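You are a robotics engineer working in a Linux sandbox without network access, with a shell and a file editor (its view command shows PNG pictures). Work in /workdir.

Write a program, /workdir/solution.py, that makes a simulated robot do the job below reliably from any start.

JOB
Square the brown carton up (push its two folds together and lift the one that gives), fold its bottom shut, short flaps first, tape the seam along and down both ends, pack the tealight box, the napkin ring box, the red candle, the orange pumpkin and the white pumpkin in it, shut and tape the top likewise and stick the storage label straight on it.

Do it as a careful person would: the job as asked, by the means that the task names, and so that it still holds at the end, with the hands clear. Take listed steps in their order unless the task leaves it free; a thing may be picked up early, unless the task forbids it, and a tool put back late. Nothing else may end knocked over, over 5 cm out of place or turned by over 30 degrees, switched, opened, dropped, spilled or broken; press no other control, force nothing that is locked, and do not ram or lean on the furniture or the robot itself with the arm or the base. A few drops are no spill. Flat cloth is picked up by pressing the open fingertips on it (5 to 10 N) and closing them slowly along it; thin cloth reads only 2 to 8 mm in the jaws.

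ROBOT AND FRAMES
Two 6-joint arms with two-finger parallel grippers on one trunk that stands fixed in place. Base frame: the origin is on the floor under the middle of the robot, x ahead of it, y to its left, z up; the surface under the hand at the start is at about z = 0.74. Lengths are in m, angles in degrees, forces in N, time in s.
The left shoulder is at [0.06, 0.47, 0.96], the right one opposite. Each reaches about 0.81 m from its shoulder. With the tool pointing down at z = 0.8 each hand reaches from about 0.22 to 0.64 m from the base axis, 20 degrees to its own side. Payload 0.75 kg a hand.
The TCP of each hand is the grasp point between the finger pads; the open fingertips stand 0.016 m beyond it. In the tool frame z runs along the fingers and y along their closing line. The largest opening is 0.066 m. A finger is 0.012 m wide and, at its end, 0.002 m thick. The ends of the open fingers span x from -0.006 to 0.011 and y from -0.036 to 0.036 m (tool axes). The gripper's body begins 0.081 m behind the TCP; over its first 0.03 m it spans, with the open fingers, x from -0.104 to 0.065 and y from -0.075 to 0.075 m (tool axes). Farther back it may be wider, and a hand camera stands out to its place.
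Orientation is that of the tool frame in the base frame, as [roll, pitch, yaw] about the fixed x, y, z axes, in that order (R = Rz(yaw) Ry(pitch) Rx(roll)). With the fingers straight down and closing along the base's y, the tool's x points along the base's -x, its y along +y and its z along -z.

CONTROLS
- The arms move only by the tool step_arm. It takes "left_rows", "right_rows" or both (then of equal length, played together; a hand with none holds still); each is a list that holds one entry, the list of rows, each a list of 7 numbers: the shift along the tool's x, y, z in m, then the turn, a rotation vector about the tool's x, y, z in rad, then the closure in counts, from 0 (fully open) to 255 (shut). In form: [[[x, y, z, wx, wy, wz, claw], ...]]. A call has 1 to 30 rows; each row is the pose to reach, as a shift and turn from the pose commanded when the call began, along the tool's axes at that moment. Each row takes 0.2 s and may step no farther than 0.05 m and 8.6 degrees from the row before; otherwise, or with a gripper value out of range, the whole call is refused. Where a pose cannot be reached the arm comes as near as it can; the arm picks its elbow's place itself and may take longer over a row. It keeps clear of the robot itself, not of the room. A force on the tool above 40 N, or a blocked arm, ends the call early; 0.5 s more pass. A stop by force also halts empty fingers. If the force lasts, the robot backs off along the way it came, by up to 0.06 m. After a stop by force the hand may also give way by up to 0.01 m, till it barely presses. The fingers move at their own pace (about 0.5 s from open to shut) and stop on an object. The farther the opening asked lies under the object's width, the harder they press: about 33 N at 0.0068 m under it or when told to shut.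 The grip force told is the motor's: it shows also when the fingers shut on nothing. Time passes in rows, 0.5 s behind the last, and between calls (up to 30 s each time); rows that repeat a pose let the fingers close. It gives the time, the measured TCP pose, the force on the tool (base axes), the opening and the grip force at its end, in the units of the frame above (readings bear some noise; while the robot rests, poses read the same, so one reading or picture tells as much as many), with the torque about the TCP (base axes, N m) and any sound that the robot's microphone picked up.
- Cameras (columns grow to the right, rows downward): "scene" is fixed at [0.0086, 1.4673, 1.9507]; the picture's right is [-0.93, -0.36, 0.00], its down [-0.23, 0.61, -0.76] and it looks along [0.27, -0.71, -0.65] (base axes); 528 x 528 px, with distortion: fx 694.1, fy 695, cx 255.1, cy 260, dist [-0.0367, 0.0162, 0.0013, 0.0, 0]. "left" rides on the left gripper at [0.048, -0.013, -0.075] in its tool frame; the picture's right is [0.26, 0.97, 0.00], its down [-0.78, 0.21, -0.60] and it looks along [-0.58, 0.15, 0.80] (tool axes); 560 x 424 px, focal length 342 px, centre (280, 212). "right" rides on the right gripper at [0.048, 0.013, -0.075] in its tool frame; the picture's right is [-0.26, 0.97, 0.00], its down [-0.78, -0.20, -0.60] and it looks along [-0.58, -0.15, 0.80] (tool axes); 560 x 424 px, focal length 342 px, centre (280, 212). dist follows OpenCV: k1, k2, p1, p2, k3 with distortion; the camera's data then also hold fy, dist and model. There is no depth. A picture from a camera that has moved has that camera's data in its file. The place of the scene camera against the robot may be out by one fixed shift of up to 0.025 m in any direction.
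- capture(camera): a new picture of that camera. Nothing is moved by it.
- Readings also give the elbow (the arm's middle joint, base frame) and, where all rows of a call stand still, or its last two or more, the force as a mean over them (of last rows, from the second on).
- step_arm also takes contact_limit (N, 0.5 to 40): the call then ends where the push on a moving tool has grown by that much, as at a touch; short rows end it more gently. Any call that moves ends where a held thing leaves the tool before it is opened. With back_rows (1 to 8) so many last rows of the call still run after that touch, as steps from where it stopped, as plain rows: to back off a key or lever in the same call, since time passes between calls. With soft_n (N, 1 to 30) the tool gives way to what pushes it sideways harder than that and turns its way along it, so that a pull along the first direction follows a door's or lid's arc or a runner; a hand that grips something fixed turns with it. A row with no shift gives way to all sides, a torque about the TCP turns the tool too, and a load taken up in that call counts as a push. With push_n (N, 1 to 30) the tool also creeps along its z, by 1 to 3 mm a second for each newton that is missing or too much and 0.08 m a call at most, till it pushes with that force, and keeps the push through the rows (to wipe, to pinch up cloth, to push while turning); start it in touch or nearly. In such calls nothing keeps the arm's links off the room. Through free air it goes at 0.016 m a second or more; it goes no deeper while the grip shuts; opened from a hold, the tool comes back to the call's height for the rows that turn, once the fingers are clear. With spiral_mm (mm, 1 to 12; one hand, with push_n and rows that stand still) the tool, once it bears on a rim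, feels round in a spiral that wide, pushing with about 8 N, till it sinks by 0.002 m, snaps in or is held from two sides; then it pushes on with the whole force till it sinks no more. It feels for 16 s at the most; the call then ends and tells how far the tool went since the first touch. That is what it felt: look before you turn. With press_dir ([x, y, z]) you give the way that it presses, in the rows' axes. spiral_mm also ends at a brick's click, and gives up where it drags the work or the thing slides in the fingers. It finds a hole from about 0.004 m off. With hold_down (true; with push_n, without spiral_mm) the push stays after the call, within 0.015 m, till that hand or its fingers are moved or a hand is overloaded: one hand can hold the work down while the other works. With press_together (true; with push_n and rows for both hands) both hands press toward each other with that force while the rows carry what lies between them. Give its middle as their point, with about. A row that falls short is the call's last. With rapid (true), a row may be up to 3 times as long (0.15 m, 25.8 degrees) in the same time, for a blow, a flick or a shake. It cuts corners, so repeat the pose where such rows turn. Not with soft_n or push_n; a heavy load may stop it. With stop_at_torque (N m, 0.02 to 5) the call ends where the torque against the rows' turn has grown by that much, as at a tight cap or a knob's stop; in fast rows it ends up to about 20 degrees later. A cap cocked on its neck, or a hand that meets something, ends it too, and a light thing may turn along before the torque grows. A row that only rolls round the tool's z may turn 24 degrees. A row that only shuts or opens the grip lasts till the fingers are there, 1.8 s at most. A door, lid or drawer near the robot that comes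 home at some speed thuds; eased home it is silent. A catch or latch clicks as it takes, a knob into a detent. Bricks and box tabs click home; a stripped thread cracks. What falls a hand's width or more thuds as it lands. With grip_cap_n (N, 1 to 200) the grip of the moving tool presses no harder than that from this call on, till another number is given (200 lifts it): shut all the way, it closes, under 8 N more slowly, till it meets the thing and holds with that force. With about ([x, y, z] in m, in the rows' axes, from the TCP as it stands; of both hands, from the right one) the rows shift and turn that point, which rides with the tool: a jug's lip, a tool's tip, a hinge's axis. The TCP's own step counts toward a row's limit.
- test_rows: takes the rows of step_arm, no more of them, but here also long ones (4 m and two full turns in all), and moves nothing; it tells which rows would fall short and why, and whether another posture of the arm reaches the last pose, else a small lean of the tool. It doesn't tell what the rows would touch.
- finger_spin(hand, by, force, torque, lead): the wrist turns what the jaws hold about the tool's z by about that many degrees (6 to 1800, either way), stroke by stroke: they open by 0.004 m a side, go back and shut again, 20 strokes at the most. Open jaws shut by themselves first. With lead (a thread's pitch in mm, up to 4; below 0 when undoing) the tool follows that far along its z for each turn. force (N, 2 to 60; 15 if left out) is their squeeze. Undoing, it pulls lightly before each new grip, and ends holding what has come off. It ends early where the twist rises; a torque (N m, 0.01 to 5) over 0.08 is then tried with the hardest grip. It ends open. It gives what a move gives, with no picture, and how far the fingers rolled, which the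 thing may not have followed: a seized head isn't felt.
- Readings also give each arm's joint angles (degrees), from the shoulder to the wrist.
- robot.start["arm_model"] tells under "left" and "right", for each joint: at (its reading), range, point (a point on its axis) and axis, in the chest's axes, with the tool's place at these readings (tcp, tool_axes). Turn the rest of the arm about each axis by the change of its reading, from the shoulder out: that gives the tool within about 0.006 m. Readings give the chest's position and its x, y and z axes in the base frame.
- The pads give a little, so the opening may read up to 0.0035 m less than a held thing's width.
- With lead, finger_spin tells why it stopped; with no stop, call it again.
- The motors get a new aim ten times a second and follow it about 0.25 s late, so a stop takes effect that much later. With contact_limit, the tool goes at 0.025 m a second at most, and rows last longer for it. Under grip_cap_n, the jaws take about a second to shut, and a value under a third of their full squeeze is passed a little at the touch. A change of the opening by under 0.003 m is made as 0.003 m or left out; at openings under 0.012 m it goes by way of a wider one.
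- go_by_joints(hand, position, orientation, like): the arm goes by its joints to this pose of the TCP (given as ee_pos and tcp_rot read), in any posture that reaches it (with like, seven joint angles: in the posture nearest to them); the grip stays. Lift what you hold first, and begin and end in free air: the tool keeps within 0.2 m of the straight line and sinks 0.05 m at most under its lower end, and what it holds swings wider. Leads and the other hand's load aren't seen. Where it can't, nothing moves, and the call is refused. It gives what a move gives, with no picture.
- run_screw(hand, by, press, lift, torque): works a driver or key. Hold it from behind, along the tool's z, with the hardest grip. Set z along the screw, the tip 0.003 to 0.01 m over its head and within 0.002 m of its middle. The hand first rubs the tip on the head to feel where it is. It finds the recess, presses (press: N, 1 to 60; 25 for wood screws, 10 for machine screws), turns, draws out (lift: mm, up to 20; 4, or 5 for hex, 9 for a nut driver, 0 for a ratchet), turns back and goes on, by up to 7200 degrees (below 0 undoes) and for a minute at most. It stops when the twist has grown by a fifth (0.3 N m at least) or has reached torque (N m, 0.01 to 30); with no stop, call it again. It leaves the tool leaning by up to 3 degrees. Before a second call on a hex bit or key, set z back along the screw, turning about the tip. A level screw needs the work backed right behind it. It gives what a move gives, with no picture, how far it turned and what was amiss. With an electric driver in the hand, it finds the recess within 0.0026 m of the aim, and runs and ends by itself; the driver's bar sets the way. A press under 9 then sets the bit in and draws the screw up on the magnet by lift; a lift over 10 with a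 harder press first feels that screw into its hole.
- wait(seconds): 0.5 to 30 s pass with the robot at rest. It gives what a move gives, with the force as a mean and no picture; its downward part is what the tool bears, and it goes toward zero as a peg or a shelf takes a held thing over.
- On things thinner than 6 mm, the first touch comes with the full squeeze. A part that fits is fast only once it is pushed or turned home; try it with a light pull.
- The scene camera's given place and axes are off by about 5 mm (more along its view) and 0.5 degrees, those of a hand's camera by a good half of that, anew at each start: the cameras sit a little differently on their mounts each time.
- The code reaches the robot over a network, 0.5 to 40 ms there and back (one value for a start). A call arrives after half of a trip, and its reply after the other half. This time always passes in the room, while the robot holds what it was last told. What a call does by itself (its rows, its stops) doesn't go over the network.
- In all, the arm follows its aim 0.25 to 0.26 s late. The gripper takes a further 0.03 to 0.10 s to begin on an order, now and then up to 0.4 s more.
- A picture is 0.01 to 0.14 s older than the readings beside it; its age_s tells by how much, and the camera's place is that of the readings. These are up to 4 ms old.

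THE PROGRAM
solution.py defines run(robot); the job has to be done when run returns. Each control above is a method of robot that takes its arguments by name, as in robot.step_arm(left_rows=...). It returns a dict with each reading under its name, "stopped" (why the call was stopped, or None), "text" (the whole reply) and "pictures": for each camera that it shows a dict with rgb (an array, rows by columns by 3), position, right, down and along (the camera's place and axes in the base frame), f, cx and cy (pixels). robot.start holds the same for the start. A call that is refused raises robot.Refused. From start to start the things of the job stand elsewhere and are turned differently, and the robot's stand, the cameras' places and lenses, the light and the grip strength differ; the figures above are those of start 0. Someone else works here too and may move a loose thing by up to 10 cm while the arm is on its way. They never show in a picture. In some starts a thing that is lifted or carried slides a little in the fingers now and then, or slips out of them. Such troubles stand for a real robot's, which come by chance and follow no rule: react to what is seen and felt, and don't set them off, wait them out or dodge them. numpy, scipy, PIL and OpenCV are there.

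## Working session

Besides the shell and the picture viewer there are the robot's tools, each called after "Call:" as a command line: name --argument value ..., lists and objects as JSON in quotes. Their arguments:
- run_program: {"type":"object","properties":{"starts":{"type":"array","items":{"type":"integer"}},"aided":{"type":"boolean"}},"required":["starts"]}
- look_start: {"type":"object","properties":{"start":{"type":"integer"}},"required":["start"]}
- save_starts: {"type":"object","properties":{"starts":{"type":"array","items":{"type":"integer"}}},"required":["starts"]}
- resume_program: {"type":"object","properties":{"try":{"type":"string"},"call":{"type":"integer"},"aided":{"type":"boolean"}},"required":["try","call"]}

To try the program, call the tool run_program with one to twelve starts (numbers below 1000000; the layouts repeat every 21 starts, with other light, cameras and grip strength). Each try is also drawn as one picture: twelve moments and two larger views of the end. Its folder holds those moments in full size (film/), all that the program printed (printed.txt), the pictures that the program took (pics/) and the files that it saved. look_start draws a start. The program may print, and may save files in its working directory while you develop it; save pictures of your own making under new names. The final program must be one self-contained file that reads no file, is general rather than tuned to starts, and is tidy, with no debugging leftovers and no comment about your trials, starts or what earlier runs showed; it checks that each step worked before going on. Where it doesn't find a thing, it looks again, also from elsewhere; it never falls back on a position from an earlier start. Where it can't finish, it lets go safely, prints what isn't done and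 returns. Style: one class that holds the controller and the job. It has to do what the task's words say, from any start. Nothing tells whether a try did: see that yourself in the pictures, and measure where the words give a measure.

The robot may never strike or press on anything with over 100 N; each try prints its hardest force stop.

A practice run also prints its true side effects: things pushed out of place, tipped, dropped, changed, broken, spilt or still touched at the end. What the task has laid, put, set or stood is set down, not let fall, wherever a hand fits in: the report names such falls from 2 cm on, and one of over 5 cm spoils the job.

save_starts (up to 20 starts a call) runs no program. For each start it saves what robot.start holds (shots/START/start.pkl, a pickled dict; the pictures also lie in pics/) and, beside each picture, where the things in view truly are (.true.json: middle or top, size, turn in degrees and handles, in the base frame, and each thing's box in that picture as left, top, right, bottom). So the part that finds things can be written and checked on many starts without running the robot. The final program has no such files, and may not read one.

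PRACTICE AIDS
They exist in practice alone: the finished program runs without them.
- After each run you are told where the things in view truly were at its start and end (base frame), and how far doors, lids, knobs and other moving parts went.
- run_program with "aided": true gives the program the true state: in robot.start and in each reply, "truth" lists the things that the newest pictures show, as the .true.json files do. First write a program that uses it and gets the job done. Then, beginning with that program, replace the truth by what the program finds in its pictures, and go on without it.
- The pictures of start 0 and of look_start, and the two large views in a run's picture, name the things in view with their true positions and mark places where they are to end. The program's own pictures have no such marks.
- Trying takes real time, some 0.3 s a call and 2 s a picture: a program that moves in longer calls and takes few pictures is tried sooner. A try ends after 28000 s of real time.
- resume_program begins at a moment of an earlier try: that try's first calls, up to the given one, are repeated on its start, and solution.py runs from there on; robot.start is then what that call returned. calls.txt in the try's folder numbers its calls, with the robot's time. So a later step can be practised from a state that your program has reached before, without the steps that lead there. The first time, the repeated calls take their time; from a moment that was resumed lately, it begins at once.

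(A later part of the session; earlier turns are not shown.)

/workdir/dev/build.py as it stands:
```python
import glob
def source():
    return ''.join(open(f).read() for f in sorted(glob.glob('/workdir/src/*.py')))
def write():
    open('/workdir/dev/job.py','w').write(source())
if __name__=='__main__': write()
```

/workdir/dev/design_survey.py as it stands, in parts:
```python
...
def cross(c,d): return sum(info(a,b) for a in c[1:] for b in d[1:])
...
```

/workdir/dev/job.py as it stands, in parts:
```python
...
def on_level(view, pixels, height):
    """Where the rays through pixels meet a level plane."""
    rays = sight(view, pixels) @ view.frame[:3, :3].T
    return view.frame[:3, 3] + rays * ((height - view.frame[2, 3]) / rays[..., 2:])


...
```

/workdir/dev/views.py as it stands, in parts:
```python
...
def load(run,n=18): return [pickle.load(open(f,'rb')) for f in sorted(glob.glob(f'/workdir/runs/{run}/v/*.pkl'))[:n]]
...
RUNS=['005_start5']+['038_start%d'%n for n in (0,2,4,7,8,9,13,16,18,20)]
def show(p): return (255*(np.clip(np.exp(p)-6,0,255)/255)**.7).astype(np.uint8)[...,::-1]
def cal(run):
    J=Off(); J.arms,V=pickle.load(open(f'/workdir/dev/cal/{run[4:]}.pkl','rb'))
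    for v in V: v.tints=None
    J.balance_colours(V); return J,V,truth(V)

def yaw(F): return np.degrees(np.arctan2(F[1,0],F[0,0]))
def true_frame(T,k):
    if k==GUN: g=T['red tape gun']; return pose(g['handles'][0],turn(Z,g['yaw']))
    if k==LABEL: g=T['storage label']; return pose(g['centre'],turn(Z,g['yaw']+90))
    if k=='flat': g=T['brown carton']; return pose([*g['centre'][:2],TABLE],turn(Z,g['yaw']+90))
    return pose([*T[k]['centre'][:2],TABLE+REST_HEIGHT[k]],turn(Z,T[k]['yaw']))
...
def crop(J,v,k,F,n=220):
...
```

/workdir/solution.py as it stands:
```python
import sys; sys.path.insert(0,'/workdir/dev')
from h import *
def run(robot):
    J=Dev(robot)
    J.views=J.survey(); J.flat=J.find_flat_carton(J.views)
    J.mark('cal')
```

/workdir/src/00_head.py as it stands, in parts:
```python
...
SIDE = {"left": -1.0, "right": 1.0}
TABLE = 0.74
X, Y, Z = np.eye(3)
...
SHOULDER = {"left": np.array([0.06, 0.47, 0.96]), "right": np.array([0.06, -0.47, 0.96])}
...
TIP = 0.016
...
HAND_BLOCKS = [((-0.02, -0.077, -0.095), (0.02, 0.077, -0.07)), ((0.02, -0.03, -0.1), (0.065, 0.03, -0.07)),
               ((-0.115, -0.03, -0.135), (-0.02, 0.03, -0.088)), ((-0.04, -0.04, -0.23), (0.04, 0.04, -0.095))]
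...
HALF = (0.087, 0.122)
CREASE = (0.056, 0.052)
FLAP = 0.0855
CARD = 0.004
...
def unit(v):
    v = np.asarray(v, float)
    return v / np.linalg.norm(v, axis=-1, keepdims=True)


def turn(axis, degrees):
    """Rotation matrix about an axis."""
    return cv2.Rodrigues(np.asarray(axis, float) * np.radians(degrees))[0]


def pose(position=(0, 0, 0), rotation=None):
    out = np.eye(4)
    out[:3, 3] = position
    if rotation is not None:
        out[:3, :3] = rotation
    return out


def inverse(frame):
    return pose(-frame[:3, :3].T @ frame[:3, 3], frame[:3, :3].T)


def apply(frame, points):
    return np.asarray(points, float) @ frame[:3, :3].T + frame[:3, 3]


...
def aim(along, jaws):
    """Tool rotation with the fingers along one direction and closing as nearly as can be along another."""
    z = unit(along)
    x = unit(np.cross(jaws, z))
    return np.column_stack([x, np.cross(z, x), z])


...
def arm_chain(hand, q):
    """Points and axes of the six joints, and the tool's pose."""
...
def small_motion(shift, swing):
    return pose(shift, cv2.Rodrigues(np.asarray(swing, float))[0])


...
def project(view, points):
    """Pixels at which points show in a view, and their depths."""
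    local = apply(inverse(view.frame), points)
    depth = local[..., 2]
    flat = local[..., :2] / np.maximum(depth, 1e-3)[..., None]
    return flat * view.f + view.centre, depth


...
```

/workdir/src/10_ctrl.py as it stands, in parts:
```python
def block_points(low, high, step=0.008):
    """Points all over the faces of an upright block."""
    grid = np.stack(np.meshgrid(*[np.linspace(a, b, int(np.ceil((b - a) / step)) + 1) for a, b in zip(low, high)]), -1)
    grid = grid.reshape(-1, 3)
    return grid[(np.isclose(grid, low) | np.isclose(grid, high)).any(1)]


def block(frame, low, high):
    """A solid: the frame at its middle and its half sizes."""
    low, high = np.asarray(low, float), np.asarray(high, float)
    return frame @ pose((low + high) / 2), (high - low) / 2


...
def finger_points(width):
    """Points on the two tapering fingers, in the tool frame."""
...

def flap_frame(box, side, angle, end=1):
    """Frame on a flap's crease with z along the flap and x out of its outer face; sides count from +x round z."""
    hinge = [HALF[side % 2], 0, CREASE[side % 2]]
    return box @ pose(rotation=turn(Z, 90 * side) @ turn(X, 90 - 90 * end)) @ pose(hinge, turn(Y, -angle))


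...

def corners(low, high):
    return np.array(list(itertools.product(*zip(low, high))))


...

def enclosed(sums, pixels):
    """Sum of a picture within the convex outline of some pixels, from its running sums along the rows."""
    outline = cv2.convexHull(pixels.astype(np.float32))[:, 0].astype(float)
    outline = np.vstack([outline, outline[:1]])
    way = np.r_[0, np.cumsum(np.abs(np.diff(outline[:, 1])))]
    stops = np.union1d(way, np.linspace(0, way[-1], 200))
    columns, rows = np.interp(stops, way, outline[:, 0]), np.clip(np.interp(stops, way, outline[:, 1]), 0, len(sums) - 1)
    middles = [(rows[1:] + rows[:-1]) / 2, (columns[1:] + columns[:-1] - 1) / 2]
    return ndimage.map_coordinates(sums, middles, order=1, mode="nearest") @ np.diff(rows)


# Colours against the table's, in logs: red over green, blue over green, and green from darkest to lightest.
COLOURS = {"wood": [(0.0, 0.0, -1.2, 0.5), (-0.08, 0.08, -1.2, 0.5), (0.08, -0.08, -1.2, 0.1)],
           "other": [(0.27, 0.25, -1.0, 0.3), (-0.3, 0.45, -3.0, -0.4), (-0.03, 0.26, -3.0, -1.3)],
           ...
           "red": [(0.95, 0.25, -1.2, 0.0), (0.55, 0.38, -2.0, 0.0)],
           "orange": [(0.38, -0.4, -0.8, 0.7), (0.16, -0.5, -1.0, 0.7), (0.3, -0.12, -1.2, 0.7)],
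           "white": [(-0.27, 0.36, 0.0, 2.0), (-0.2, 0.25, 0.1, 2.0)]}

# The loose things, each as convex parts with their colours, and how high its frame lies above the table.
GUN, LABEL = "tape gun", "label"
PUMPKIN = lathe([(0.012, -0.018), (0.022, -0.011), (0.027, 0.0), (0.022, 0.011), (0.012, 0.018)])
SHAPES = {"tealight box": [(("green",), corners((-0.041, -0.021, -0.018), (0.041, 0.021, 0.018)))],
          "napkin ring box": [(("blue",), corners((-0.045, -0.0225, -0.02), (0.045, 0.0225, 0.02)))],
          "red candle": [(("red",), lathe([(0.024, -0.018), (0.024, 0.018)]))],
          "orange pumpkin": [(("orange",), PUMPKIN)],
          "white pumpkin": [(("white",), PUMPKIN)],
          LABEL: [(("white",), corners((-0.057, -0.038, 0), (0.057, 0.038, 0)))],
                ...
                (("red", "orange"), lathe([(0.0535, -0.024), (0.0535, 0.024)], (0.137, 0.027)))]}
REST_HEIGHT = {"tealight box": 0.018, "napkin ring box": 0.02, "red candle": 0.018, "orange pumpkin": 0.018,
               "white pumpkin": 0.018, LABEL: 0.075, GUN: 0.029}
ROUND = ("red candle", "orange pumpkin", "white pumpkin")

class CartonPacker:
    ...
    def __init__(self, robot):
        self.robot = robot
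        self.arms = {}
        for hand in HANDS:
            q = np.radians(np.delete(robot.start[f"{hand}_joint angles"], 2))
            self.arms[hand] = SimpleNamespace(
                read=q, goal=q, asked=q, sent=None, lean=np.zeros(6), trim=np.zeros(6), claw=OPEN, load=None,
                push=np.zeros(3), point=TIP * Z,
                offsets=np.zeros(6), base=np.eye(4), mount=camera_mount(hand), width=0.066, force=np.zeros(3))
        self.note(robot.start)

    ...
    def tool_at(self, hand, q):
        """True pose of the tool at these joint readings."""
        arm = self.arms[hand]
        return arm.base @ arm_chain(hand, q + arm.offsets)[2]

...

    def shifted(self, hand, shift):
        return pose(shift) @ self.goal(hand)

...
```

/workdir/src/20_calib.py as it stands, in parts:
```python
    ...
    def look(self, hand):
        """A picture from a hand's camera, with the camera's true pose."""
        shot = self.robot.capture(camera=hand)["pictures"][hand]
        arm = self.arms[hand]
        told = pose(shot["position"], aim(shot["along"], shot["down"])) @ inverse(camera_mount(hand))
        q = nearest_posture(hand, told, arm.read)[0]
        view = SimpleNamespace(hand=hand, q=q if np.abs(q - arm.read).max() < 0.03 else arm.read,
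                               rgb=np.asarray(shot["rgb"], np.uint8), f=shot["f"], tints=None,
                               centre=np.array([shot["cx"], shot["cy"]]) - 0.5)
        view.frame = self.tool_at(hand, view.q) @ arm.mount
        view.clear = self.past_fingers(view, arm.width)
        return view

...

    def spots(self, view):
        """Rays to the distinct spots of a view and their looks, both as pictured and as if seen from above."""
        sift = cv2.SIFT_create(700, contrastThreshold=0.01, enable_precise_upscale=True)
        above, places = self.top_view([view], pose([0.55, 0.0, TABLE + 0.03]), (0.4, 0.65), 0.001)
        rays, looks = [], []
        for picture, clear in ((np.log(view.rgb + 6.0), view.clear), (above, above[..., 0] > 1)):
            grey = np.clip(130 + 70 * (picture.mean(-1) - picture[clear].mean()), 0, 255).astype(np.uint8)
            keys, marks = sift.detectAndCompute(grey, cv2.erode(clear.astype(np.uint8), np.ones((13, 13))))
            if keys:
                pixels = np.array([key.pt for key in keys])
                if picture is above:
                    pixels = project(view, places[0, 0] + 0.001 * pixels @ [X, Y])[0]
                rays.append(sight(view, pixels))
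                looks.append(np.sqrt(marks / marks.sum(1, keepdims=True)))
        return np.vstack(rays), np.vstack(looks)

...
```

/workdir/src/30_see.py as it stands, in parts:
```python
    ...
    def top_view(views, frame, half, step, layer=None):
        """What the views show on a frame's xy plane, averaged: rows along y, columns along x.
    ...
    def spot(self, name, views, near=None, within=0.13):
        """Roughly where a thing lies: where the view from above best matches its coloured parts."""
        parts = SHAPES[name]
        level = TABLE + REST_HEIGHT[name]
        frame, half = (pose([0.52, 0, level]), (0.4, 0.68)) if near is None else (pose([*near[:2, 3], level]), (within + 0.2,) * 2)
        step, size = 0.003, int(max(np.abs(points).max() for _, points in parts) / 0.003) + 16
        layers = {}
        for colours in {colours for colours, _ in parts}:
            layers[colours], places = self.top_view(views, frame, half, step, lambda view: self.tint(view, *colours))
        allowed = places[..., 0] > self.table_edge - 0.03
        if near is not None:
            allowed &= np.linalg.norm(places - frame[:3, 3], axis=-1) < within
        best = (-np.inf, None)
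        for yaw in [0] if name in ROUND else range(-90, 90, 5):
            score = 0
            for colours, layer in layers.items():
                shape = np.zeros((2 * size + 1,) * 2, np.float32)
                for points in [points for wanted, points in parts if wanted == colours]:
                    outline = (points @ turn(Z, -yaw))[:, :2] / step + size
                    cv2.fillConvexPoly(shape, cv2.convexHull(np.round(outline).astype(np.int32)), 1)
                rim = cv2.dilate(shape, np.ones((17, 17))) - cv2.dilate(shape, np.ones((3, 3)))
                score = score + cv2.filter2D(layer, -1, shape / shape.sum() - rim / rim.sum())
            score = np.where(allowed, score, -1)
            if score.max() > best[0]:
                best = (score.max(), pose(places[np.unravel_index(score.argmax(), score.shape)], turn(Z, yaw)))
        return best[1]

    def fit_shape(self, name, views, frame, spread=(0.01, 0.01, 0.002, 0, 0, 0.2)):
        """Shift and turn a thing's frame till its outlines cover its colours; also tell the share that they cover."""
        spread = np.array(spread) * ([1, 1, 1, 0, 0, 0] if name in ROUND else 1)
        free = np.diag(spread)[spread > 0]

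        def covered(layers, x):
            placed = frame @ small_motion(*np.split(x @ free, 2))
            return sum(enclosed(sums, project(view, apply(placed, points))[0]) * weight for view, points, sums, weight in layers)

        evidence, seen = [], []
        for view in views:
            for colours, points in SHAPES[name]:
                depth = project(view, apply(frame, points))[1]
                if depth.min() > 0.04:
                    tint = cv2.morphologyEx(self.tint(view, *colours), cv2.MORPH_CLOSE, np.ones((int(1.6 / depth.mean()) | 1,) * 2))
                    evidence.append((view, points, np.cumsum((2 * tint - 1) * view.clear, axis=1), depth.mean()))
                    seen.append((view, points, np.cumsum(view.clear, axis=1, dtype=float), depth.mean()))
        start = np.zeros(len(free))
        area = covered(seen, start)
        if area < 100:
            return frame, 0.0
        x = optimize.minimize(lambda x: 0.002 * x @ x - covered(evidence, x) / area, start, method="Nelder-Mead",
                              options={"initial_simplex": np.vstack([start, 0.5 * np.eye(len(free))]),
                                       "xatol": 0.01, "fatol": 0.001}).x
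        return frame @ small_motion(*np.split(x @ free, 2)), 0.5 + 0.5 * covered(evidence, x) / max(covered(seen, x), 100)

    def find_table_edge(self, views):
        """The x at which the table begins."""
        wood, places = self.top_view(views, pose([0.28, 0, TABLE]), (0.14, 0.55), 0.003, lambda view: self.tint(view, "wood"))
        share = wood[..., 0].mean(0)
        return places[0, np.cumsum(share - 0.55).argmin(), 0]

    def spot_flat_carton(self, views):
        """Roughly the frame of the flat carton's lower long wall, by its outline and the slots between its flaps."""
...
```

View /tmp/a.png

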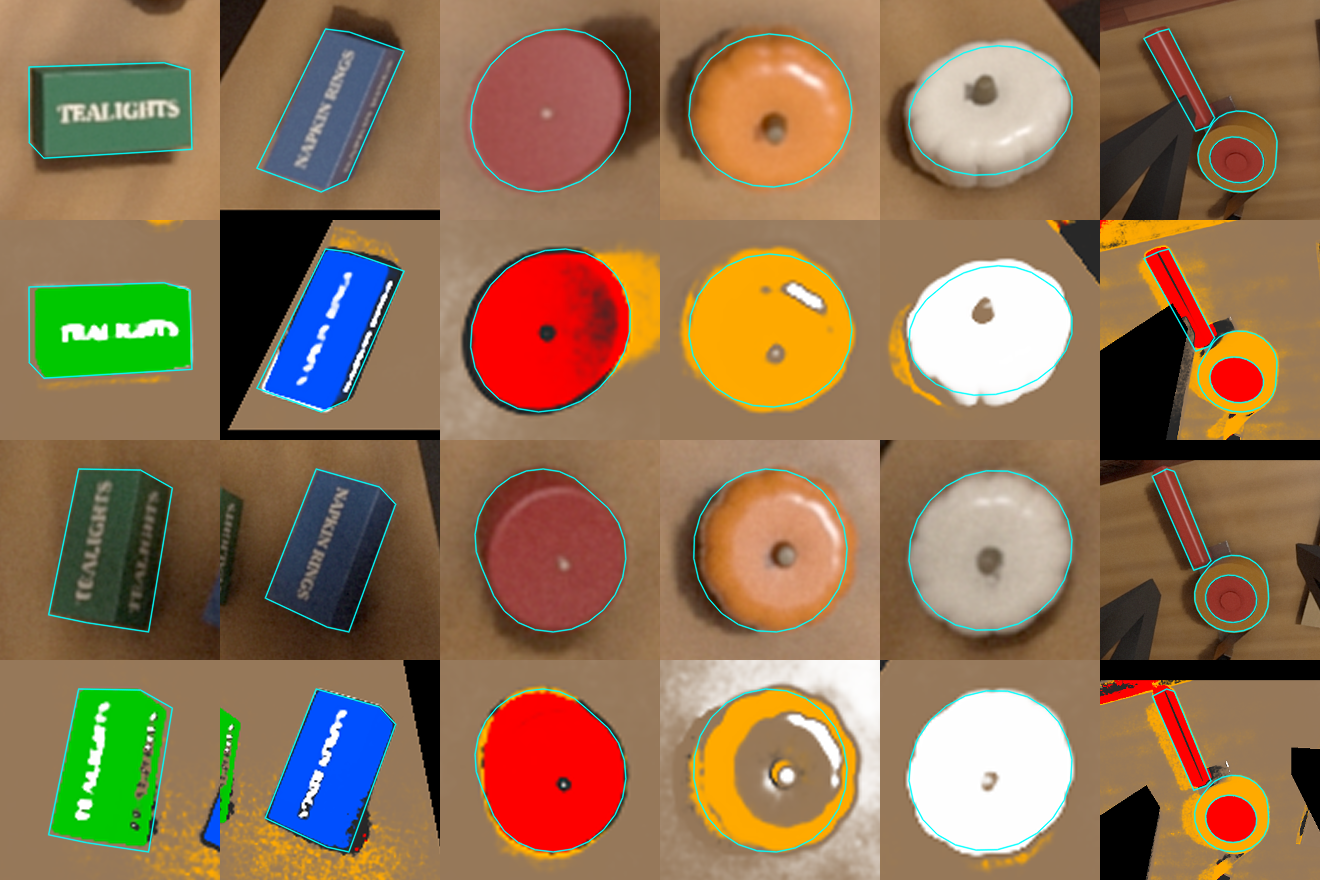

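```bash
cd /workdir; python3 - <<'E'
s=open('/workdir/src/10_ctrl.py').read()
a=s.index('def flap_frame'); b=s.index('def corners')
s=s[:a]+'''def carton_at(frame, skew=0.0, upper=(0, 0, 0, 0), lower=(0, 0, 0, 0)):
    """A state of the carton: y runs along its seam, z toward its upper flaps, and sides count from +x round z."""
    return SimpleNamespace(frame=frame, skew=skew, upper=np.array(upper, float), lower=np.array(lower, float))


def lying_carton(floor, opening):
    """The carton lying on a long wall, whose middle is floor, and opened by so many degrees."""
    middle = CARD * Z + turn(X, 90 - opening) @ Z * (HALF[0] - CARD / 2)
    return carton_at(floor @ pose(middle, turn(Y, -90)), opening - 90)


def wall_frame(carton, side):
    """Frame in the middle of a wall, with x out of it."""
    inner = turn(Z, 90 * side + carton.skew * (1 - side % 2)) @ X * (HALF[side % 2] - CARD / 2)
    return carton.frame @ pose(inner, turn(Z, 90 * side + carton.skew * (side % 2))) @ pose(X * CARD / 2)


def flap_frame(carton, side, angle, end=1):
    """Frame on a flap's crease, with z along the flap and x out of its outer face."""
    return wall_frame(carton, side) @ pose(rotation=turn(X, 90 - 90 * end)) @ pose(CREASE[side % 2] * Z, turn(Y, -angle))


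def carton_solids(carton):
    """The four walls, four upper and four lower flaps."""
    sizes = [np.array([CARD / 2, HALF[1 - side % 2] - CARD / 2, CREASE[side % 2]]) for side in range(4)]
    solids = [(wall_frame(carton, side), size) for side, size in enumerate(sizes)]
    for end, angles in ((1, carton.upper), (-1, carton.lower)):
        solids += [(flap_frame(carton, side, angle, end) @ pose(Z * FLAP / 2), np.array([CARD / 2, sizes[side][1] - 0.002, FLAP / 2]))
                   for side, angle in enumerate(angles)]
    return solids


def hidden(eye, points, solids):
    """Which points are hidden from an eye by solids."""
    out = np.zeros(len(points), bool)
    for frame, half in solids:
        start, way = apply(inverse(frame), eye), (points - eye) @ frame[:3, :3] + 1e-12
        shares = np.sort([(half - 0.0003 - start) / way, (0.0003 - half - start) / way], axis=0)
        out |= np.maximum(shares[0].max(1), 0) < np.minimum(shares[1].min(1), 1)
    return out


def along_lines(vertices, lines, step):
    """Spots at even steps along lines between vertices: the line of each, and its share of the way."""
    counts = np.round(np.linalg.norm(vertices[lines[:, 0]] - vertices[lines[:, 1]], axis=1) / step).astype(int)
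    return np.repeat(lines, counts, axis=0), np.concatenate([(np.arange(count) + 0.5) / count for count in counts])[:, None]


'''+s[b:]
a=s.index('def enclosed'); b=s.index('# Colours against')
s=s[:a]+'''BLOCK_EDGES = np.array([(k, k | bit) for k in range(8) for bit in (1, 2, 4) if not k & bit])

'''+s[b:]
s=s.replace('(0.08, -0.08, -1.2, 0.1)],','(0.08, -0.08, -1.2, 0.1),\n                    (0.17, -0.13, -1.5, -0.35), (-0.15, 0.2, 0.2, 0.7)],')
s=s.replace('(0.3, -0.12, -1.2, 0.7)]','(0.38, -0.15, -1.0, 0.7), (0.15, 0.05, 0.3, 0.9)]')
s=s.replace('[(0.012, -0.018), (0.022, -0.011), (0.027, 0.0), (0.022, 0.011), (0.012, 0.018)]','[(0.016, -0.019), (0.0245, -0.011), (0.027, 0.0), (0.0245, 0.011), (0.016, 0.019)]')
s=s.replace('"orange pumpkin": 0.018','"orange pumpkin": 0.019').replace('"white pumpkin": 0.018','"white pumpkin": 0.019').replace('"red candle": 0.018','"red candle": 0.019').replace('(0.024, -0.018), (0.024, 0.018)','(0.024, -0.019), (0.024, 0.019)')
s=s.replace('''    def shifted(self''','''    def arm_solids(self, hand, q=None):
        """Blocks round an arm, its hand and what it holds."""
        arm = self.arms[hand]
        joints, _, tool = arm_chain(hand, (arm.read if q is None else q) + arm.offsets)
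        links = [block(pose(a, aim(b - a, np.cross(Z, joints[3] - joints[0]))), [-0.035, -0.035, -0.03], [0.035, 0.035, 0.32])
                 for a, b in (joints[1:3], joints[2:4])]
        fingers = [block(tool, [0.002 - wide, -arm.width / 2 - wide, TIP - far], [0.002 + wide, arm.width / 2 + wide, TIP - near])
                   for near, far, wide in ((0, 0.02, 0.01), (0.02, 0.04, 0.018), (0.04, 0.086, 0.026))]
        return links + fingers + [block(tool, *ends) for ends in HAND_BLOCKS] + [(tool @ frame, half) for frame, half in arm.holds]

    def shifted(self''')
s=s.replace('push=np.zeros(3), point=TIP * Z,','push=np.zeros(3), point=TIP * Z, holds=[], wood=None,')
open('/workdir/src/10_ctrl.py','w').write(s)

s=open('/workdir/src/00_head.py').read()
s=s.replace('TABLE = 0.74','OTHER = {"left": "right", "right": "left"}\nTABLE = 0.74')
open('/workdir/src/00_head.py','w').write(s)

s=open('/workdir/src/20_calib.py').read()
a=s.index('        view.clear = self.past'); b=s.index('    def spots')
s=s[:a]+'''        view.clear = self.past_arms(view, self.tool_at(hand, view.q), arm.width, self.arm_solids(OTHER[hand])[:9])
        return view

    @staticmethod
    def past_arms(view, tool, width, solids):
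        """The part of a hand's picture that its own fingers and some solids leave free."""
        fingers = finger_points(width)
        bodies = [apply(tool, fingers[side * fingers[:, 1] >= 0]) for side in (-1, 1)]
        bodies += [apply(frame, block_points(-half, half, 0.05)) for frame, half in solids]
        covered = np.zeros(view.rgb.shape[:2], np.uint8)
        for pixels, depth in [project(view, points) for points in bodies]:
            if (depth > 0.012).any():
                cv2.fillConvexPoly(covered, cv2.convexHull(pixels[depth > 0.012].astype(np.int32)), 1)
        return cv2.dilate(covered, np.ones((19, 19))) == 0

'''+s[b:]
open('/workdir/src/20_calib.py','w').write(s)

s=open('/workdir/src/30_see.py').read()
a=s.index('    def fit_shape'); b=s.index('    def find_table_edge')
s=s[:a]+'''    def edge_profiles(self, view, pixels, normals, colours):
        """How clearly an edge crosses each of the short lines that run through pixels along their normals."""
        lines = (pixels[:, None] + np.arange(-SEARCH, SEARCH + 1)[:, None] * normals[:, None]).astype(np.float32)

        def read(layer, aside=0):
            shift = (aside * normals[:, None, ::-1] * [1, -1]).astype(np.float32)
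            return cv2.remap(layer.astype(np.float32), lines + shift, None, cv2.INTER_LINEAR)

        picture = np.log(cv2.GaussianBlur(view.rgb + 15.0, (0, 0), 0.8))
        slopes = np.array([np.gradient(read(picture, aside), axis=1) for aside in (-4, -2, 0, 2, 4)])
        slope = np.linalg.norm(slopes.mean(0), axis=-1)
        strength = np.tanh(np.maximum(slope - np.linalg.norm(slopes.std(0), axis=-1) - 0.006, 0) / 0.04)
        strength *= slope >= ndimage.maximum_filter1d(slope, 3)
        if colours:
            tint = read(self.tint(view, *colours))
            strength *= 0.3 + 0.7 * np.clip(np.roll(tint, 3, axis=1) - np.roll(tint, -3, axis=1), 0, 1)
        return strength, read(cv2.erode(np.pad(view.clear[1:-1, 1:-1], 1).astype(np.uint8), np.ones((9, 9)))) > 0.99

    def fit_edges(self, views, vertices, outlines, spread):
        """Values, expected within their spread of zero, that lay a model's edges on the edges in the views.

        vertices(values) gives the model's points, outlines(view, values) its edges in a view.
        Also tells what share of the edges was found.
        """
        free = np.diag(spread)[np.array(spread) > 0]
        x = np.zeros(len(free))
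        for scale in (1.0, 0.5, 0.2):
            moved = np.array([vertices((x + step) @ free) for step in np.vstack([0 * x, 0.01 * np.eye(len(x))])])
            found = []
            for view in views:
                for lines, shares, colours in outlines(view, x @ free):
                    start, way = moved[:, lines[:, 0]], moved[:, lines[:, 1]] - moved[:, lines[:, 0]]
                    pixels, depth = project(view, start + shares * way)
                    ahead = project(view, start[0] + (shares + 0.01) * way[0])[0]
                    normals = unit((ahead - pixels[0])[:, ::-1] * [1, -1] + 1e-9)
                    inside = (depth[0] > 0.05) & (np.abs(pixels[0] - view.centre) < view.centre).all(1)
                    if inside.any():
                        found.append((((pixels[1:] - pixels[0]) * normals).sum(-1).T[inside] / 0.01,
                                      *self.edge_profiles(view, pixels[0, inside], normals[inside], colours)))
            if not found:
                return x @ free, 0.0
            slopes, strength, clear = map(np.vstack, zip(*found))
            rows, mean, scatter = np.arange(len(slopes)), 0 * x, np.eye(len(x)) * scale ** 2
            for blur in np.geomspace(1 + 5 * scale, 1.2, 9):
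                reach = np.arange(-int(2.5 * blur), int(2.5 * blur) + 1)
                nearby = np.max([np.roll(strength, k, axis=1) * np.exp(-0.5 * (k / blur) ** 2) for k in reach], axis=0)
                nearby = np.where(clear, nearby, 0.3)
                nearby[:, [0, -1]] = 0
                trials = self.dice.multivariate_normal(mean, scatter, 700)
                at = np.clip(np.round(trials @ slopes.T).astype(int) + SEARCH, 0, 2 * SEARCH)
                best = np.argsort(((x + trials) ** 2).sum(1) * 0.002 - nearby[rows, at].mean(1))[:30]
                mean, scatter = trials[best].mean(0), 1.3 * np.cov(trials[best].T) + 0.05 * scatter
            x = x + mean
        seen = clear[rows, at[best[0]]]
        return x @ free, nearby[rows, at[best[0]]][seen].sum() / (seen.sum() + 5)

    def fit_thing(self, name, views, frame, spread=(0.006, 0.006, 0.0015, 0, 0, 0.08)):
        """Shift and turn a thing's frame till its outline fits the views; also tell how well it does."""
        def placed(values):
            return frame @ small_motion(values[:3], values[3:] * (name not in ROUND))

        def vertices(values):
            return apply(placed(values), np.vstack([points for _, points in SHAPES[name]]))

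        def outlines(view, values):
            first, points = 0, vertices(values)
            for colours, part in SHAPES[name]:
                pixels = project(view, points[first:first + len(part)])[0].astype(np.float32)
                ring = first + cv2.convexHull(pixels, returnPoints=False)[:, 0]
                first += len(part)
                yield *along_lines(points, np.column_stack([ring, np.roll(ring, -1)]), 0.004), colours

        values, quality = self.fit_edges(views, vertices, outlines, spread)
        return placed(values), quality

    def fit_carton(self, views, carton, shift=0.012, yaw=4, skew=3, flaps=5):
        """Adjust a state of the carton to the views, by about these amounts; also tell how well it fits."""
        def changed(values):
            frame = pose(carton.frame[:3, 3] + values[:3], turn(Z, values[3]) @ carton.frame[:3, :3])
            return carton_at(frame, carton.skew + values[4], carton.upper + values[5:], carton.lower)

        def vertices(values):
            return np.vstack([apply(frame, corners(-half, half)) for frame, half in carton_solids(changed(values))])

        def outlines(view, values):
            points = vertices(values)
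            lines, shares = along_lines(points, np.vstack([BLOCK_EDGES + k for k in range(0, len(points), 8)]), 0.012)
            spots = points[lines[:, 0]] * (1 - shares) + points[lines[:, 1]] * shares
            shown = ~hidden(view.frame[:3, 3], spots, carton_solids(changed(values)))
            yield lines[shown], shares[shown], None

        values, quality = self.fit_edges(views, vertices, outlines, [shift, shift, 0.002, yaw, skew, *np.ones(4) * flaps])
        return changed(values), quality

'''+s[b:]
s=s.replace('''        if near is not None:
            allowed''','''        for other, place in self.things.items():
            if other != name:
                middle = apply(place, SHAPES[other][-1][1].mean(0))
                allowed &= np.linalg.norm((places - middle)[..., :2], axis=-1) > (0.03 if other in ITEMS else 0.08)
        if name in ITEMS:
            allowed &= np.linalg.norm(places - SHOULDER["left"], axis=-1) < 0.86
        if near is not None:
            allowed''')
s=s.replace('''turn(Z, yaw)))
        return best[1]

    def edge''','''turn(Z, yaw)))
        return best[1], best[0]

    def edge''')
open('/workdir/src/30_see.py','w').write(s)
s=open('/workdir/src/10_ctrl.py').read()
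s=s.replace('ROUND = (','ITEMS = ("tealight box", "napkin ring box", "red candle", "orange pumpkin", "white pumpkin")\nSEARCH = 50\nROUND = (')
s=s.replace('        self.arms = {}\n','        self.dice = np.random.default_rng(0)\n        self.things = {}\n        self.carton = None\n        self.table_edge = 0.2\n        self.arms = {}\n')
open('/workdir/src/10_ctrl.py','w').write(s)
E
cat > /tmp/t.py <<'E'
import sys; sys.path.insert(0,'/workdir/dev')
from views import *
for run in RUNS:
    J,V,T=cal(run); t=time.time(); J.table_edge=J.find_table_edge(V)
    c,q=J.fit_carton(V,lying_carton(J.spot_flat_carton(V),2),.004,1,0,0)
    E={'flat':(c.frame@inverse(lying_carton(np.eye(4),2).frame),q,0)}
    for k in (GUN,LABEL)+ITEMS: F,s=J.spot(k,V); E[k]=(*J.fit_thing(k,V,F),s); J.things[k]=E[k][0]
    d={k:(F[:3,3]-true_frame(T,k)[:3,3])*1e3 for k,(F,q,s) in E.items()}; m=np.median(list(d.values()),0)*[1,1,0]
    print(run[4:],'%.0fs'%(time.time()-t),m[:2].round(),*['%s %d,%d,%d%s q%d/%d|'%(k[:2],*(d[k]-m).round(),'' if k in ROUND else ' y%.0f'%((yaw(F)-yaw(true_frame(T,k))+90)%180-90),10*q,10*s) for k,(F,q,s) in E.items()])
E
python3 /tmp/t.py
```

```text
start5 15s [-2.  5.] fl 2,-1,-2 y0 q6/0| ta -3,-2,0 y0 q6/16| la 2,1,0 y-0 q6/7| te 0,0,-3 y0 q7/8| na -1,0,-1 y0 q5/8| re 1,1,-2 q8/8| or 0,0,-1 q6/8| wh -1,0,2 q5/6|
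start0 16s [ 7. -2.] fl 0,0,1 y0 q5/0| ta -7,-2,1 y0 q6/16| la -1,-1,3 y-1 q6/8| te 1,0,1 y1 q7/8| na 0,1,-1 y1 q7/8| re 0,0,2 q8/9| or 0,2,0 q7/6| wh 412,-476,2 q2/6|
start2 17s [4. 7.] fl 3,0,0 y1 q5/0| ta 2,-2,2 y0 q6/16| la 6,4,2 y1 q5/7| te -2,0,-2 y1 q6/8| na 0,4,-2 y2 q6/8| re 0,0,0 q7/7| or -4,0,0 q7/7| wh -2,0,3 q4/7|
start4 15s [-1.  0.] fl 1,-1,0 y1 q6/0| ta -6,-2,2 y-1 q6/16| la 2,0,1 y0 q7/8| te 0,1,1 y-0 q7/8| na -1,-1,2 y1 q6/8| re 1,0,1 q8/8| or 0,0,1 q7/8| wh -1,0,2 q6/8|
start7 15s [ 0. -3.] fl 0,0,-1 y0 q6/0| ta -10,0,1 y-0 q6/16| la -4,0,-1 y0 q6/7| te 1,0,-1 y-0 q6/8| na 1,0,-1 y-1 q6/8| re 0,0,1 q8/8| or 1,0,0 q7/8| wh 0,1,1 q5/7|
start8 14s [-0.  0.] fl 0,0,0 y-0 q6/0| ta -8,-2,3 y-0 q6/16| la -3,0,3 y-0 q5/6| te 0,0,0 y-0 q6/8| na 0,-1,0 y0 q6/8| re 1,0,-1 q7/9| or 2,-1,-1 q6/8| wh -1,0,0 q4/7|
start9 14s [-1.  1.] fl 1,0,0 y-0 q5/0| ta -7,-1,1 y-0 q6/16| la -1,1,3 y-0 q6/8| te 0,1,0 y-0 q6/8| na 1,0,1 y-1 q6/8| re 0,0,0 q6/8| or 0,0,0 q6/7| wh 1,-1,1 q5/7|
start13 14s [-2.  2.] fl 1,0,0 y-0 q6/0| ta -5,-3,2 y0 q6/16| la 0,2,2 y0 q7/8| te 0,0,-3 y0 q5/8| na 0,0,-1 y0 q7/9| re 0,1,0 q7/9| or 1,0,-1 q6/8| wh 485,-343,-3 q3/5|
start16 14s [ 0. -4.] fl 0,0,-1 y0 q6/0| ta -11,0,1 y-1 q6/14| la -4,-1,0 y-0 q7/9| te -2,-1,-1 y-1 q7/8| na 2,1,-2 y-0 q7/8| re 1,-1,1 q8/9| or 1,0,0 q6/7| wh 0,0,-1 q5/8|
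start18 15s [2. 0.] fl 1,-1,2 y0 q6/0| ta -8,1,4 y-0 q6/15| la 1,-2,3 y1 q5/7| te -1,-1,0 y0 q6/8| na 0,0,-1 y0 q6/8| re 0,0,4 q7/8| or 0,1,1 q6/8| wh 0,1,1 q5/7|
start20 17s [-8. -1.] fl 1,0,1 y0 q5/0| ta -6,-1,3 y-0 q6/16| la 0,2,2 y0 q6/8| te 0,0,0 y1 q6/8| na 0,0,0 y1 q6/8| re 0,0,1 q7/9| or -1,-2,1 q6/7| wh -1,3,-1 q3/6|
```

```bash
cd /workdir; sed -i 's|shape / shape.sum() - rim / rim.sum())|shape / shape.sum() - (1 + (colours == ("white",))) * rim / rim.sum())|' src/30_see.py
cat > /tmp/t.py <<'E'
import sys; sys.path.insert(0,'/workdir/dev')
from views import *
A=[[],[]]
for run in RUNS:
    J,V,T=cal(run); J.table_edge=J.find_table_edge(V)
    for k in (GUN,LABEL,'white pumpkin'): F,s=J.spot(k,V); F,q=J.fit_thing(k,V,F); J.things[k]=F
    print(run[4:],((F-true_frame(T,k))[:3,3]*1e3).round(),round(s,2),round(q,2),end='; ')
    for a,z in zip(A,(.024,-.024)): a.append(J.top_view(V,J.things[GUN]@pose([.1,.01,z],turn(X,180)),(.165,.08),.0005)[0])
ims=[]
for a in A:
    im=np.ascontiguousarray(show(np.mean(a,0)+.5))
    for x in np.arange(-.06,.27,.02): c=int(round((x+.065)/.0005)); im[::3,c]=255; cv2.putText(im,'%d'%round(x*1e3),(c-12,10),0,.33,(255,255,0))
    for y in np.arange(-.06,.09,.02): r=int(round((.09-y)/.0005)); im[r,::3]=255; cv2.putText(im,'%d'%round(y*1e3),(0,r),0,.33,(255,255,0))
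    ims.append(im)
cv2.imwrite('/tmp/a.png',np.hstack(ims))
for n in range(20): s=pickle.load(open(f'/workdir/shots/{n}/start.pkl','rb')); 
print(s.keys())
E
python3 /tmp/t.py
```

```text
start5 [-3.  4.  1.] 0.52 0.54; start0 [ 421. -478.    0.] 0.34 0.27; start2 [2. 7. 3.] 0.63 0.45; start4 [-2.  1.  2.] 0.83 0.6; start7 [ 1. -2.  1.] 0.7 0.54; start8 [-1.  0.  0.] 0.68 0.48; start9 [-1. -1.  2.] 0.69 0.53; start13 [ -98. -103.   -1.] 0.16 0.07; start16 [ 1. -4. -1.] 0.72 0.57; start18 [2. 1. 1.] 0.6 0.52; start20 [-9.  2. -1.] 0.5 0.37; dict_keys(['stopped', 'text', 'time', 'left_ee_pos', 'left_tcp_rot', 'left_force', 'left_moment', 'left_width', 'left_finger_force', 'left_joint angles', 'left_elbow', 'right_ee_pos', 'right_tcp_rot', 'right_force', 'right_moment', 'right_width', 'right_finger_force', 'right_joint angles', 'right_elbow', 'chest position', 'chest axes', 'pictures', 'arm_model'])
```

View /tmp/a.png

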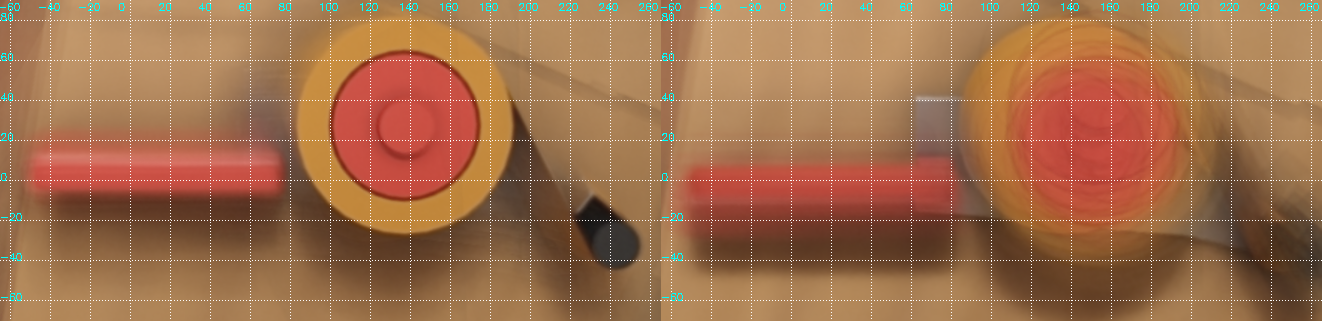

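```bash
cd /workdir
cat > /tmp/t.py <<'E'
import sys; sys.path.insert(0,'/workdir/dev')
from views import *
rows=[]
k='white pumpkin'
for run in (RUNS[1],RUNS[7]):
    J,V,T=cal(run); J.table_edge=.2; F=true_frame(T,k)
    def sc(v):
        p,d=project(v,apply(F,np.vstack([p for _,p in SHAPES[k]]))); p=p.round().astype(int)
        ok=(p>=0).all(1)&(p<[560,424]).all(1)&(d>0); return v.clear[p[ok,1],p[ok,0]].sum()/len(p)-d.mean()
    r=[crop(J,v,k,F,130) for v in sorted(V,key=sc)[::-1][:4]]
    p=J.top_view(V,pose(F[:3,3]),(.0645,.0645),.001)[0]; w=J.top_view(V,pose(F[:3,3]),(.0645,.0645),.001,lambda v:J.tint(v,'white'))[0]
    r.append(np.vstack([show(p),np.repeat((w*255).astype(np.uint8),3,2)])); rows.append(np.hstack(r)); print(J.spot(k,V,F,.05)[1])
cv2.imwrite('/tmp/a.png',np.hstack(rows))
E
python3 /tmp/t.py
```

```text
0.05184593
0.09969646
```

View /tmp/a.png

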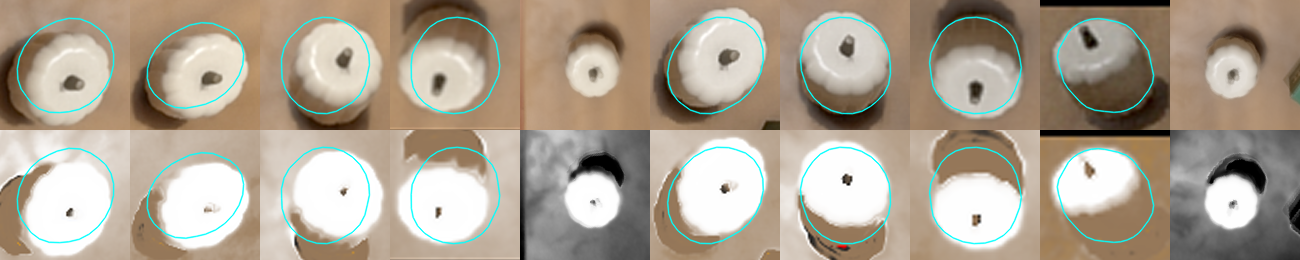

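```bash
cd /workdir; cat > /tmp/t.py <<'E'
import sys; sys.path.insert(0,'/workdir/dev')
from views import *
S={}
for run in RUNS:
    J,V,T=cal(run); J.table_edge=.2
    Fs={k:J.fit_thing(k,V,true_frame(T,k))[0] for k in ITEMS}
    for v in V:
        c=np.log(cv2.GaussianBlur(v.rgb+6.,(0,0),.7))-J.arms[v.hand].wood; c=np.stack([c[...,0]-c[...,1],c[...,2]-c[...,1],c[...,1]],-1)
        P=on_level(v,np.stack(np.meshgrid(np.arange(560),np.arange(424)),-1),TABLE); bg=v.clear&(P[...,0]>.34)&(P[...,0]<.66)&(P[...,1]>-.02)&(P[...,1]<.5)
        for k,F in Fs.items():
            p,d=project(v,apply(F,SHAPES[k][0][1]))
            if d.min()<.05: continue
            m=np.zeros((424,560),np.uint8); cv2.fillConvexPoly(m,cv2.convexHull(p.astype(np.int32)),1)
            bg&=cv2.dilate(m,np.ones((13,13)))==0; S.setdefault(k,[]).append(c[(cv2.erode(m,np.ones((5,5)))>0)&v.clear][::3])
        S.setdefault('wood',[]).append(c[bg][::40])
for k,v in S.items():
    v=np.vstack(v).astype(np.float32); n=12 if k=='wood' else 6; w=np.float32([1,1,.3])
    _,l,c=cv2.kmeans(v*w,n,None,(3,30,1e-3),2,cv2.KMEANS_PP_CENTERS); l=l.ravel()
    print(k,*['(%.2f %.2f %.1f..%.1f %d%%)'%(*c[i,:2],*np.percentile(v[l==i,2],[5,95]),100*np.mean(l==i)) for i in np.argsort(c[:,2])])
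pickle.dump(S,open('/tmp/S.pkl','wb'))
E
python3 /tmp/t.py
```

```text
tealight box (-0.51 -0.03 -1.8..-0.6 9%) (-0.18 -0.11 -1.5..-0.1 5%) (-0.73 0.02 -1.1..-0.4 12%) (-0.99 0.08 -0.5..0.2 33%) (-0.76 0.15 -0.3..0.3 21%) (-0.42 0.27 -0.2..0.8 17%)
napkin ring box (-0.33 0.67 -1.8..-0.7 10%) (-0.09 0.40 -1.8..-0.1 4%) (-0.56 0.86 -1.2..-0.5 11%) (-0.67 0.87 -0.4..0.2 44%) (-0.50 0.75 -0.4..0.3 16%) (-0.35 0.54 -0.1..0.9 12%)
red candle (1.02 0.23 -2.0..-1.2 20%) (-0.08 0.33 -2.0..-0.4 1%) (0.78 0.10 -2.0..-0.9 8%) (0.89 0.38 -1.4..-0.7 32%) (0.70 0.40 -0.8..-0.4 24%) (0.43 0.39 -0.6..0.0 12%)
orange pumpkin (0.53 -0.51 -1.3..-0.5 7%) (0.38 -0.67 -0.5..0.2 21%) (0.32 -0.49 -0.3..0.3 25%) (0.27 -0.27 -0.4..0.5 20%) (0.16 0.02 -0.2..0.6 16%) (-0.01 0.25 0.2..1.0 9%)
white pumpkin (-0.11 0.29 -1.8..-0.6 1%) (-0.05 0.08 -0.6..0.0 4%) (-0.17 0.25 -0.2..0.4 8%) (-0.23 0.33 0.3..0.7 20%) (-0.28 0.37 0.7..1.0 47%) (-0.33 0.44 0.9..1.2 18%)
wood (-0.14 0.32 -1.9..-0.5 0%) (0.16 -0.13 -1.3..-0.6 2%) (0.08 -0.13 -0.6..-0.2 4%) (0.02 -0.02 -0.6..-0.1 4%) (-0.03 0.03 -0.2..0.1 8%) (0.03 -0.08 -0.2..0.1 8%) (0.01 -0.02 0.0..0.3 14%) (-0.09 0.09 -0.0..0.3 13%) (-0.03 0.04 0.1..0.4 17%) (-0.06 0.12 0.2..0.5 11%) (-0.14 0.16 0.2..0.5 9%) (-0.11 0.24 0.3..0.6 5%)
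```

```bash
cd /workdir; python3 - <<'E'
s=open('/workdir/src/10_ctrl.py').read()
a=s.index('COLOURS = '); b=s.index('# The loose things')
s=s[:a]+'''COLOURS = {"wood": [(0.02, -0.04, -1.2, 0.4), (-0.07, 0.1, -1.2, 0.5), (0.1, -0.13, -1.2, -0.1), (0.18, -0.13, -1.5, -0.4),
                    (-0.15, 0.17, 0.0, 0.5), (-0.12, 0.27, 0.1, 0.6)],
           "other": [(0.2, 0.2, -1.0, 0.1), (-0.28, 0.43, -3.0, -0.4), (-0.05, 0.28, -3.0, -1.0)],
           "green": [(-0.95, 0.08, -0.6, 0.3), (-0.7, 0.15, -1.2, 0.5), (-0.5, 0.0, -1.8, -0.3)],
           "blue": [(-0.62, 0.86, -1.2, 0.3), (-0.48, 0.7, -0.5, 0.5), (-0.36, 0.7, -1.8, -0.7)],
           "red": [(0.95, 0.25, -2.0, -0.3), (0.7, 0.15, -2.0, -0.9), (0.5, 0.39, -1.5, 0.0)],
           "orange": [(0.45, -0.55, -1.3, 0.4), (0.16, -0.52, -0.8, 0.4), (0.3, -0.27, -0.4, 0.6), (0.18, 0.0, 0.1, 0.7)],
           "white": [(-0.31, 0.42, -0.1, 2.0), (-0.24, 0.34, 0.55, 2.0)]}

'''+s[b:]
open('/workdir/src/10_ctrl.py','w').write(s)
E
cat > dev/t_spot.py <<'E'
import sys; sys.path.insert(0,'/workdir/dev')
from views import *
for run in RUNS:
    J,V,T=cal(run); J.table_edge=J.find_table_edge(V); o=[]
    for k in (GUN,LABEL)+ITEMS: F,s=J.spot(k,V); J.things[k]=F; o.append('%s %d/%d'%(k[:2],1e3*gap(F,true_frame(T,k))[0],100*s))
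    print(run[4:],round(J.table_edge,3),*o)
E
python3 dev/t_spot.py; cut -c1-130 runs/011_start5/printed.txt | tail -14;  cut -c1-130 runs/014_start5/printed.txt; sed -n 4,14p runs/024_start5/solution.py
```

```text
start5 0.266 ta 2/166 la 6/62 te 3/82 na 5/85 re 5/89 or 5/80 wh 6/75
start0 0.275 ta 11/160 la 11/82 te 8/85 na 9/86 re 12/90 or 7/65 wh 12/42
start2 0.317 ta 12/159 la 17/60 te 8/79 na 14/79 re 4/85 or 8/82 wh 2/65
start4 0.215 ta 1/168 la 2/79 te 1/84 na 3/86 re 2/88 or 0/82 wh 1/77
start7 0.266 ta 6/167 la 2/57 te 7/83 na 3/84 re 4/87 or 2/79 wh 3/68
start8 0.218 ta 5/170 la 2/29 te 1/83 na 3/85 re 2/94 or 1/85 wh 1/62
start9 0.266 ta 3/168 la 2/67 te 1/78 na 1/83 re 2/86 or 0/70 wh 2/70
start13 0.215 ta 1/164 la 2/79 te 6/80 na 2/87 re 4/90 or 3/82 wh 10/57
start16 0.212 ta 13/146 la 6/87 te 7/83 na 4/83 re 7/92 or 3/77 wh 2/84
start18 0.218 ta 5/153 la 5/60 te 3/82 na 9/82 re 4/91 or 3/84 wh 2/77
start20 0.26 ta 7/165 la 6/80 te 4/81 na 8/80 re 7/94 or 9/76 wh 11/73
[46 56s] 0.002 rw=2.0 C(450 -15 742 y-90 t0) |l e2,-1,2 F-0.2,0.3,-5 w65.9 |r e3,0,3 F-0.8,-0.3,1 w65.9
[0.0021 0.1333 0.0036] [ 0.0028 -0.3046  0.0044]
[47 57s] -0.002 rw=2.0 C(450 -15 742 y-90 t0) |l e2,-1,3 F-0.2,0.3,-8 w65.9 |r e3,0,3 F-0.9,-0.3,-0 w65.9
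[0.0022 0.133  0.0012] [ 0.0026 -0.3046  0.0006]
[48 58s] -0.006 rw=2.0 C(450 -15 742 y-90 t0) |l e2,-1,7 F-1.8,1.9,-4 w65.9 |r e3,0,5 F-2.2,-0.9,-2 w65.9
[0.0025 0.1329 0.0011] [ 0.0031 -0.3048 -0.0007]
[54 64s] 4N rw=2.0 C(450 -10 742 y-90 t0) |l e3,-2,3 F-0.6,4.8,-2 w65.9 |r e-2,5,-1 F0.1,-2.7,-5 w65.9
[0.0028 0.1223 0.0012] [-0.0013 -0.2853  0.0076]
[55 65s] lift rw=2.0 C(449 -11 747 y-90 t2) |l e2,-2,3 F-0.6,4.8,1 w65.9 |r e-3,5,-2 F1.3,-2.3,-4 w65.9
[56 66s] 8 rw=4.0 C(449 -11 746 y-90 t1) |l e3,-2,3 F-0.4,8.4,-3 w65.9 |r e-3,5,-1 F0.4,-6.6,-13 w65.9
[0.0027 0.1216 0.001 ] [-0.0025 -0.2855  0.0259]
[57 67s] 12 rw=8.4 C(449 -11 743 y-90 t0) |l e3,-3,3 F0.1,11.9,-5 w65.9 |r e-2,6,0 F0.1,-10.6,-13 w66.1
[0.0028 0.1213 0.001 ] [-0.0014 -0.2846  0.0266]
[61 68s] MARK up
resumed 71 75.8 75.8
[72 77s] 62 rw=64.5 C(446 -15 763 y-89 t10) |l e-4,-3,-2 F1.8,0.1,-5 w65.9 |r e-2,5,1 F0.1,-1.1,-11 w65.9
[73 79s] 70 rw=72.1 C(446 -16 793 y-89 t26) |l e-3,-4,-1 F2.5,-0.8,-8 w65.9 |r e-3,4,0 F-0.5,-2.0,-3 w65.9
[74 80s] 80 rw=81.9 C(445 -13 806 y-89 t33) |l e-3,-5,0 F1.3,0.3,-7 w65.9 |r e-4,4,-1 F-0.6,-2.2,-3 w65.9
[75 82s] 90 rw=92.5 C(444 -11 820 y-89 t41) |l e-4,-5,1 F1.2,0.9,-3 w65.9 |r e-6,6,-1 F-0.9,-1.6,-4 w65.9
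[76 83s] 105 rw=108.5 C(443 -6 832 y-88 t49) |l e-6,-7,0 F1.6,-0.9,-8 w65.9 |r e-5,5,1 F-0.7,-2.5,-2 w65.9
[77 85s] 120 rw=124.4 C(442 4 841 y-88 t56) |l e-7,-9,2 F1.6,-1.1,-2 w65.9 |r e-6,6,0 F0.3,-1.2,0 w65.9
[78 86s] 135 rw=135.0 C(442 19 846 y-91 t61) |l e-4,-3,-1 F0.6,1.4,-6 w65.9 |r e-2,0,-4 F-3.0,-6.0,-4 w65.9
[82 87s] MARK 135
[83 88s] 125 rw=128.8 C(441 12 835 y-91 t51) |l e-6,-7,1 F-0.0,0.2,3 w65.9 |r e-5,6,-1 F-0.8,-1.0,2 w65.9
[84 90s] 115 rw=118.6 C(441 7 821 y-91 t42) |l e-4,-6,1 F-1.2,1.7,4 w65.9 |r e-5,6,-2 F1.4,0.5,4 w65.9
[85 91s] 105 rw=106.3 C(445 4 795 y-90 t26) |l e-3,-4,2 F-0.9,1.7,7 w65.9 |r e0,0,-2 F1.6,-0.3,2 w65.9
[86 93s] 95 rw=94.7 C(455 -14 761 y-90 t9) |l e5,8,-2 F-0.5,3.9,7 w65.9 |r e13,-16,-2 F2.3,-3.2,-2 w65.9
[87 94s] 85 rw=81.3 C(449 -12 742 y-92 t0) |l e-2,-2,-1 F-0.0,0.1,1 w65.9 |r e0,1,1 F1.0,0.6,-1 w65.9
[88 96s] off rw=77.5 C(449 -12 742 y-92 t0) |l e-2,-2,0 F1.1,-1.0,6 w65.9 |r e-2,1,-2 F0.6,0.4,-2 w65.9
[89 102s]  rw=77.5 C(449 -12 742 y-92 t0) |l e-2,-2,0 F0.8,-0.7,7 w65.9 |r e-2,1,-2 F0.6,0.4,-2 w65.9
    J=Dev(robot,'023_start5/U')
    for h in HANDS: J.arms[h].point=TIP*Z
    B=J.box=pose([0.4425,-0.054,TABLE+0.141],turn(Z,1.5))
    def sf(h,a,r,t,up=0):
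        a=np.radians(a); p=np.array([0,-0.122+r*np.sin(a)-0.006*np.cos(a),0.052+r*np.cos(a)+0.005*np.sin(a)+up])
        return B@pose(rotation=turn(Z,0 if h=='right' else 180))@at_tip(p,turn(X,t)@aim(-Z,-X))
    J.move(left=J.shifted('left',[0,0.03,0.1]),right=J.shifted('right',[-0.05,-0.06,0.1]))
    q={h:J.posture(h,sf(h,-50,0.08,45),np.radians([30,10,100,0,60,0])) for h in HANDS}; print([np.degrees(J.arms[h].goal) for h in HANDS],[np.degrees(v) for v in q.values()])
    J.swing(**q); J.look('left'); J.look('right')
    for a,r,t in ((-10,0.06,45),(20,0.06,45),(45,0.06,40),(70,0.055,35),(90,0.05,30),(110,0.05,25),(130,0.045,22)):
        if not J.move(**{h:sf(h,a,r,t) for h in HANDS},speed=0.04): break
```

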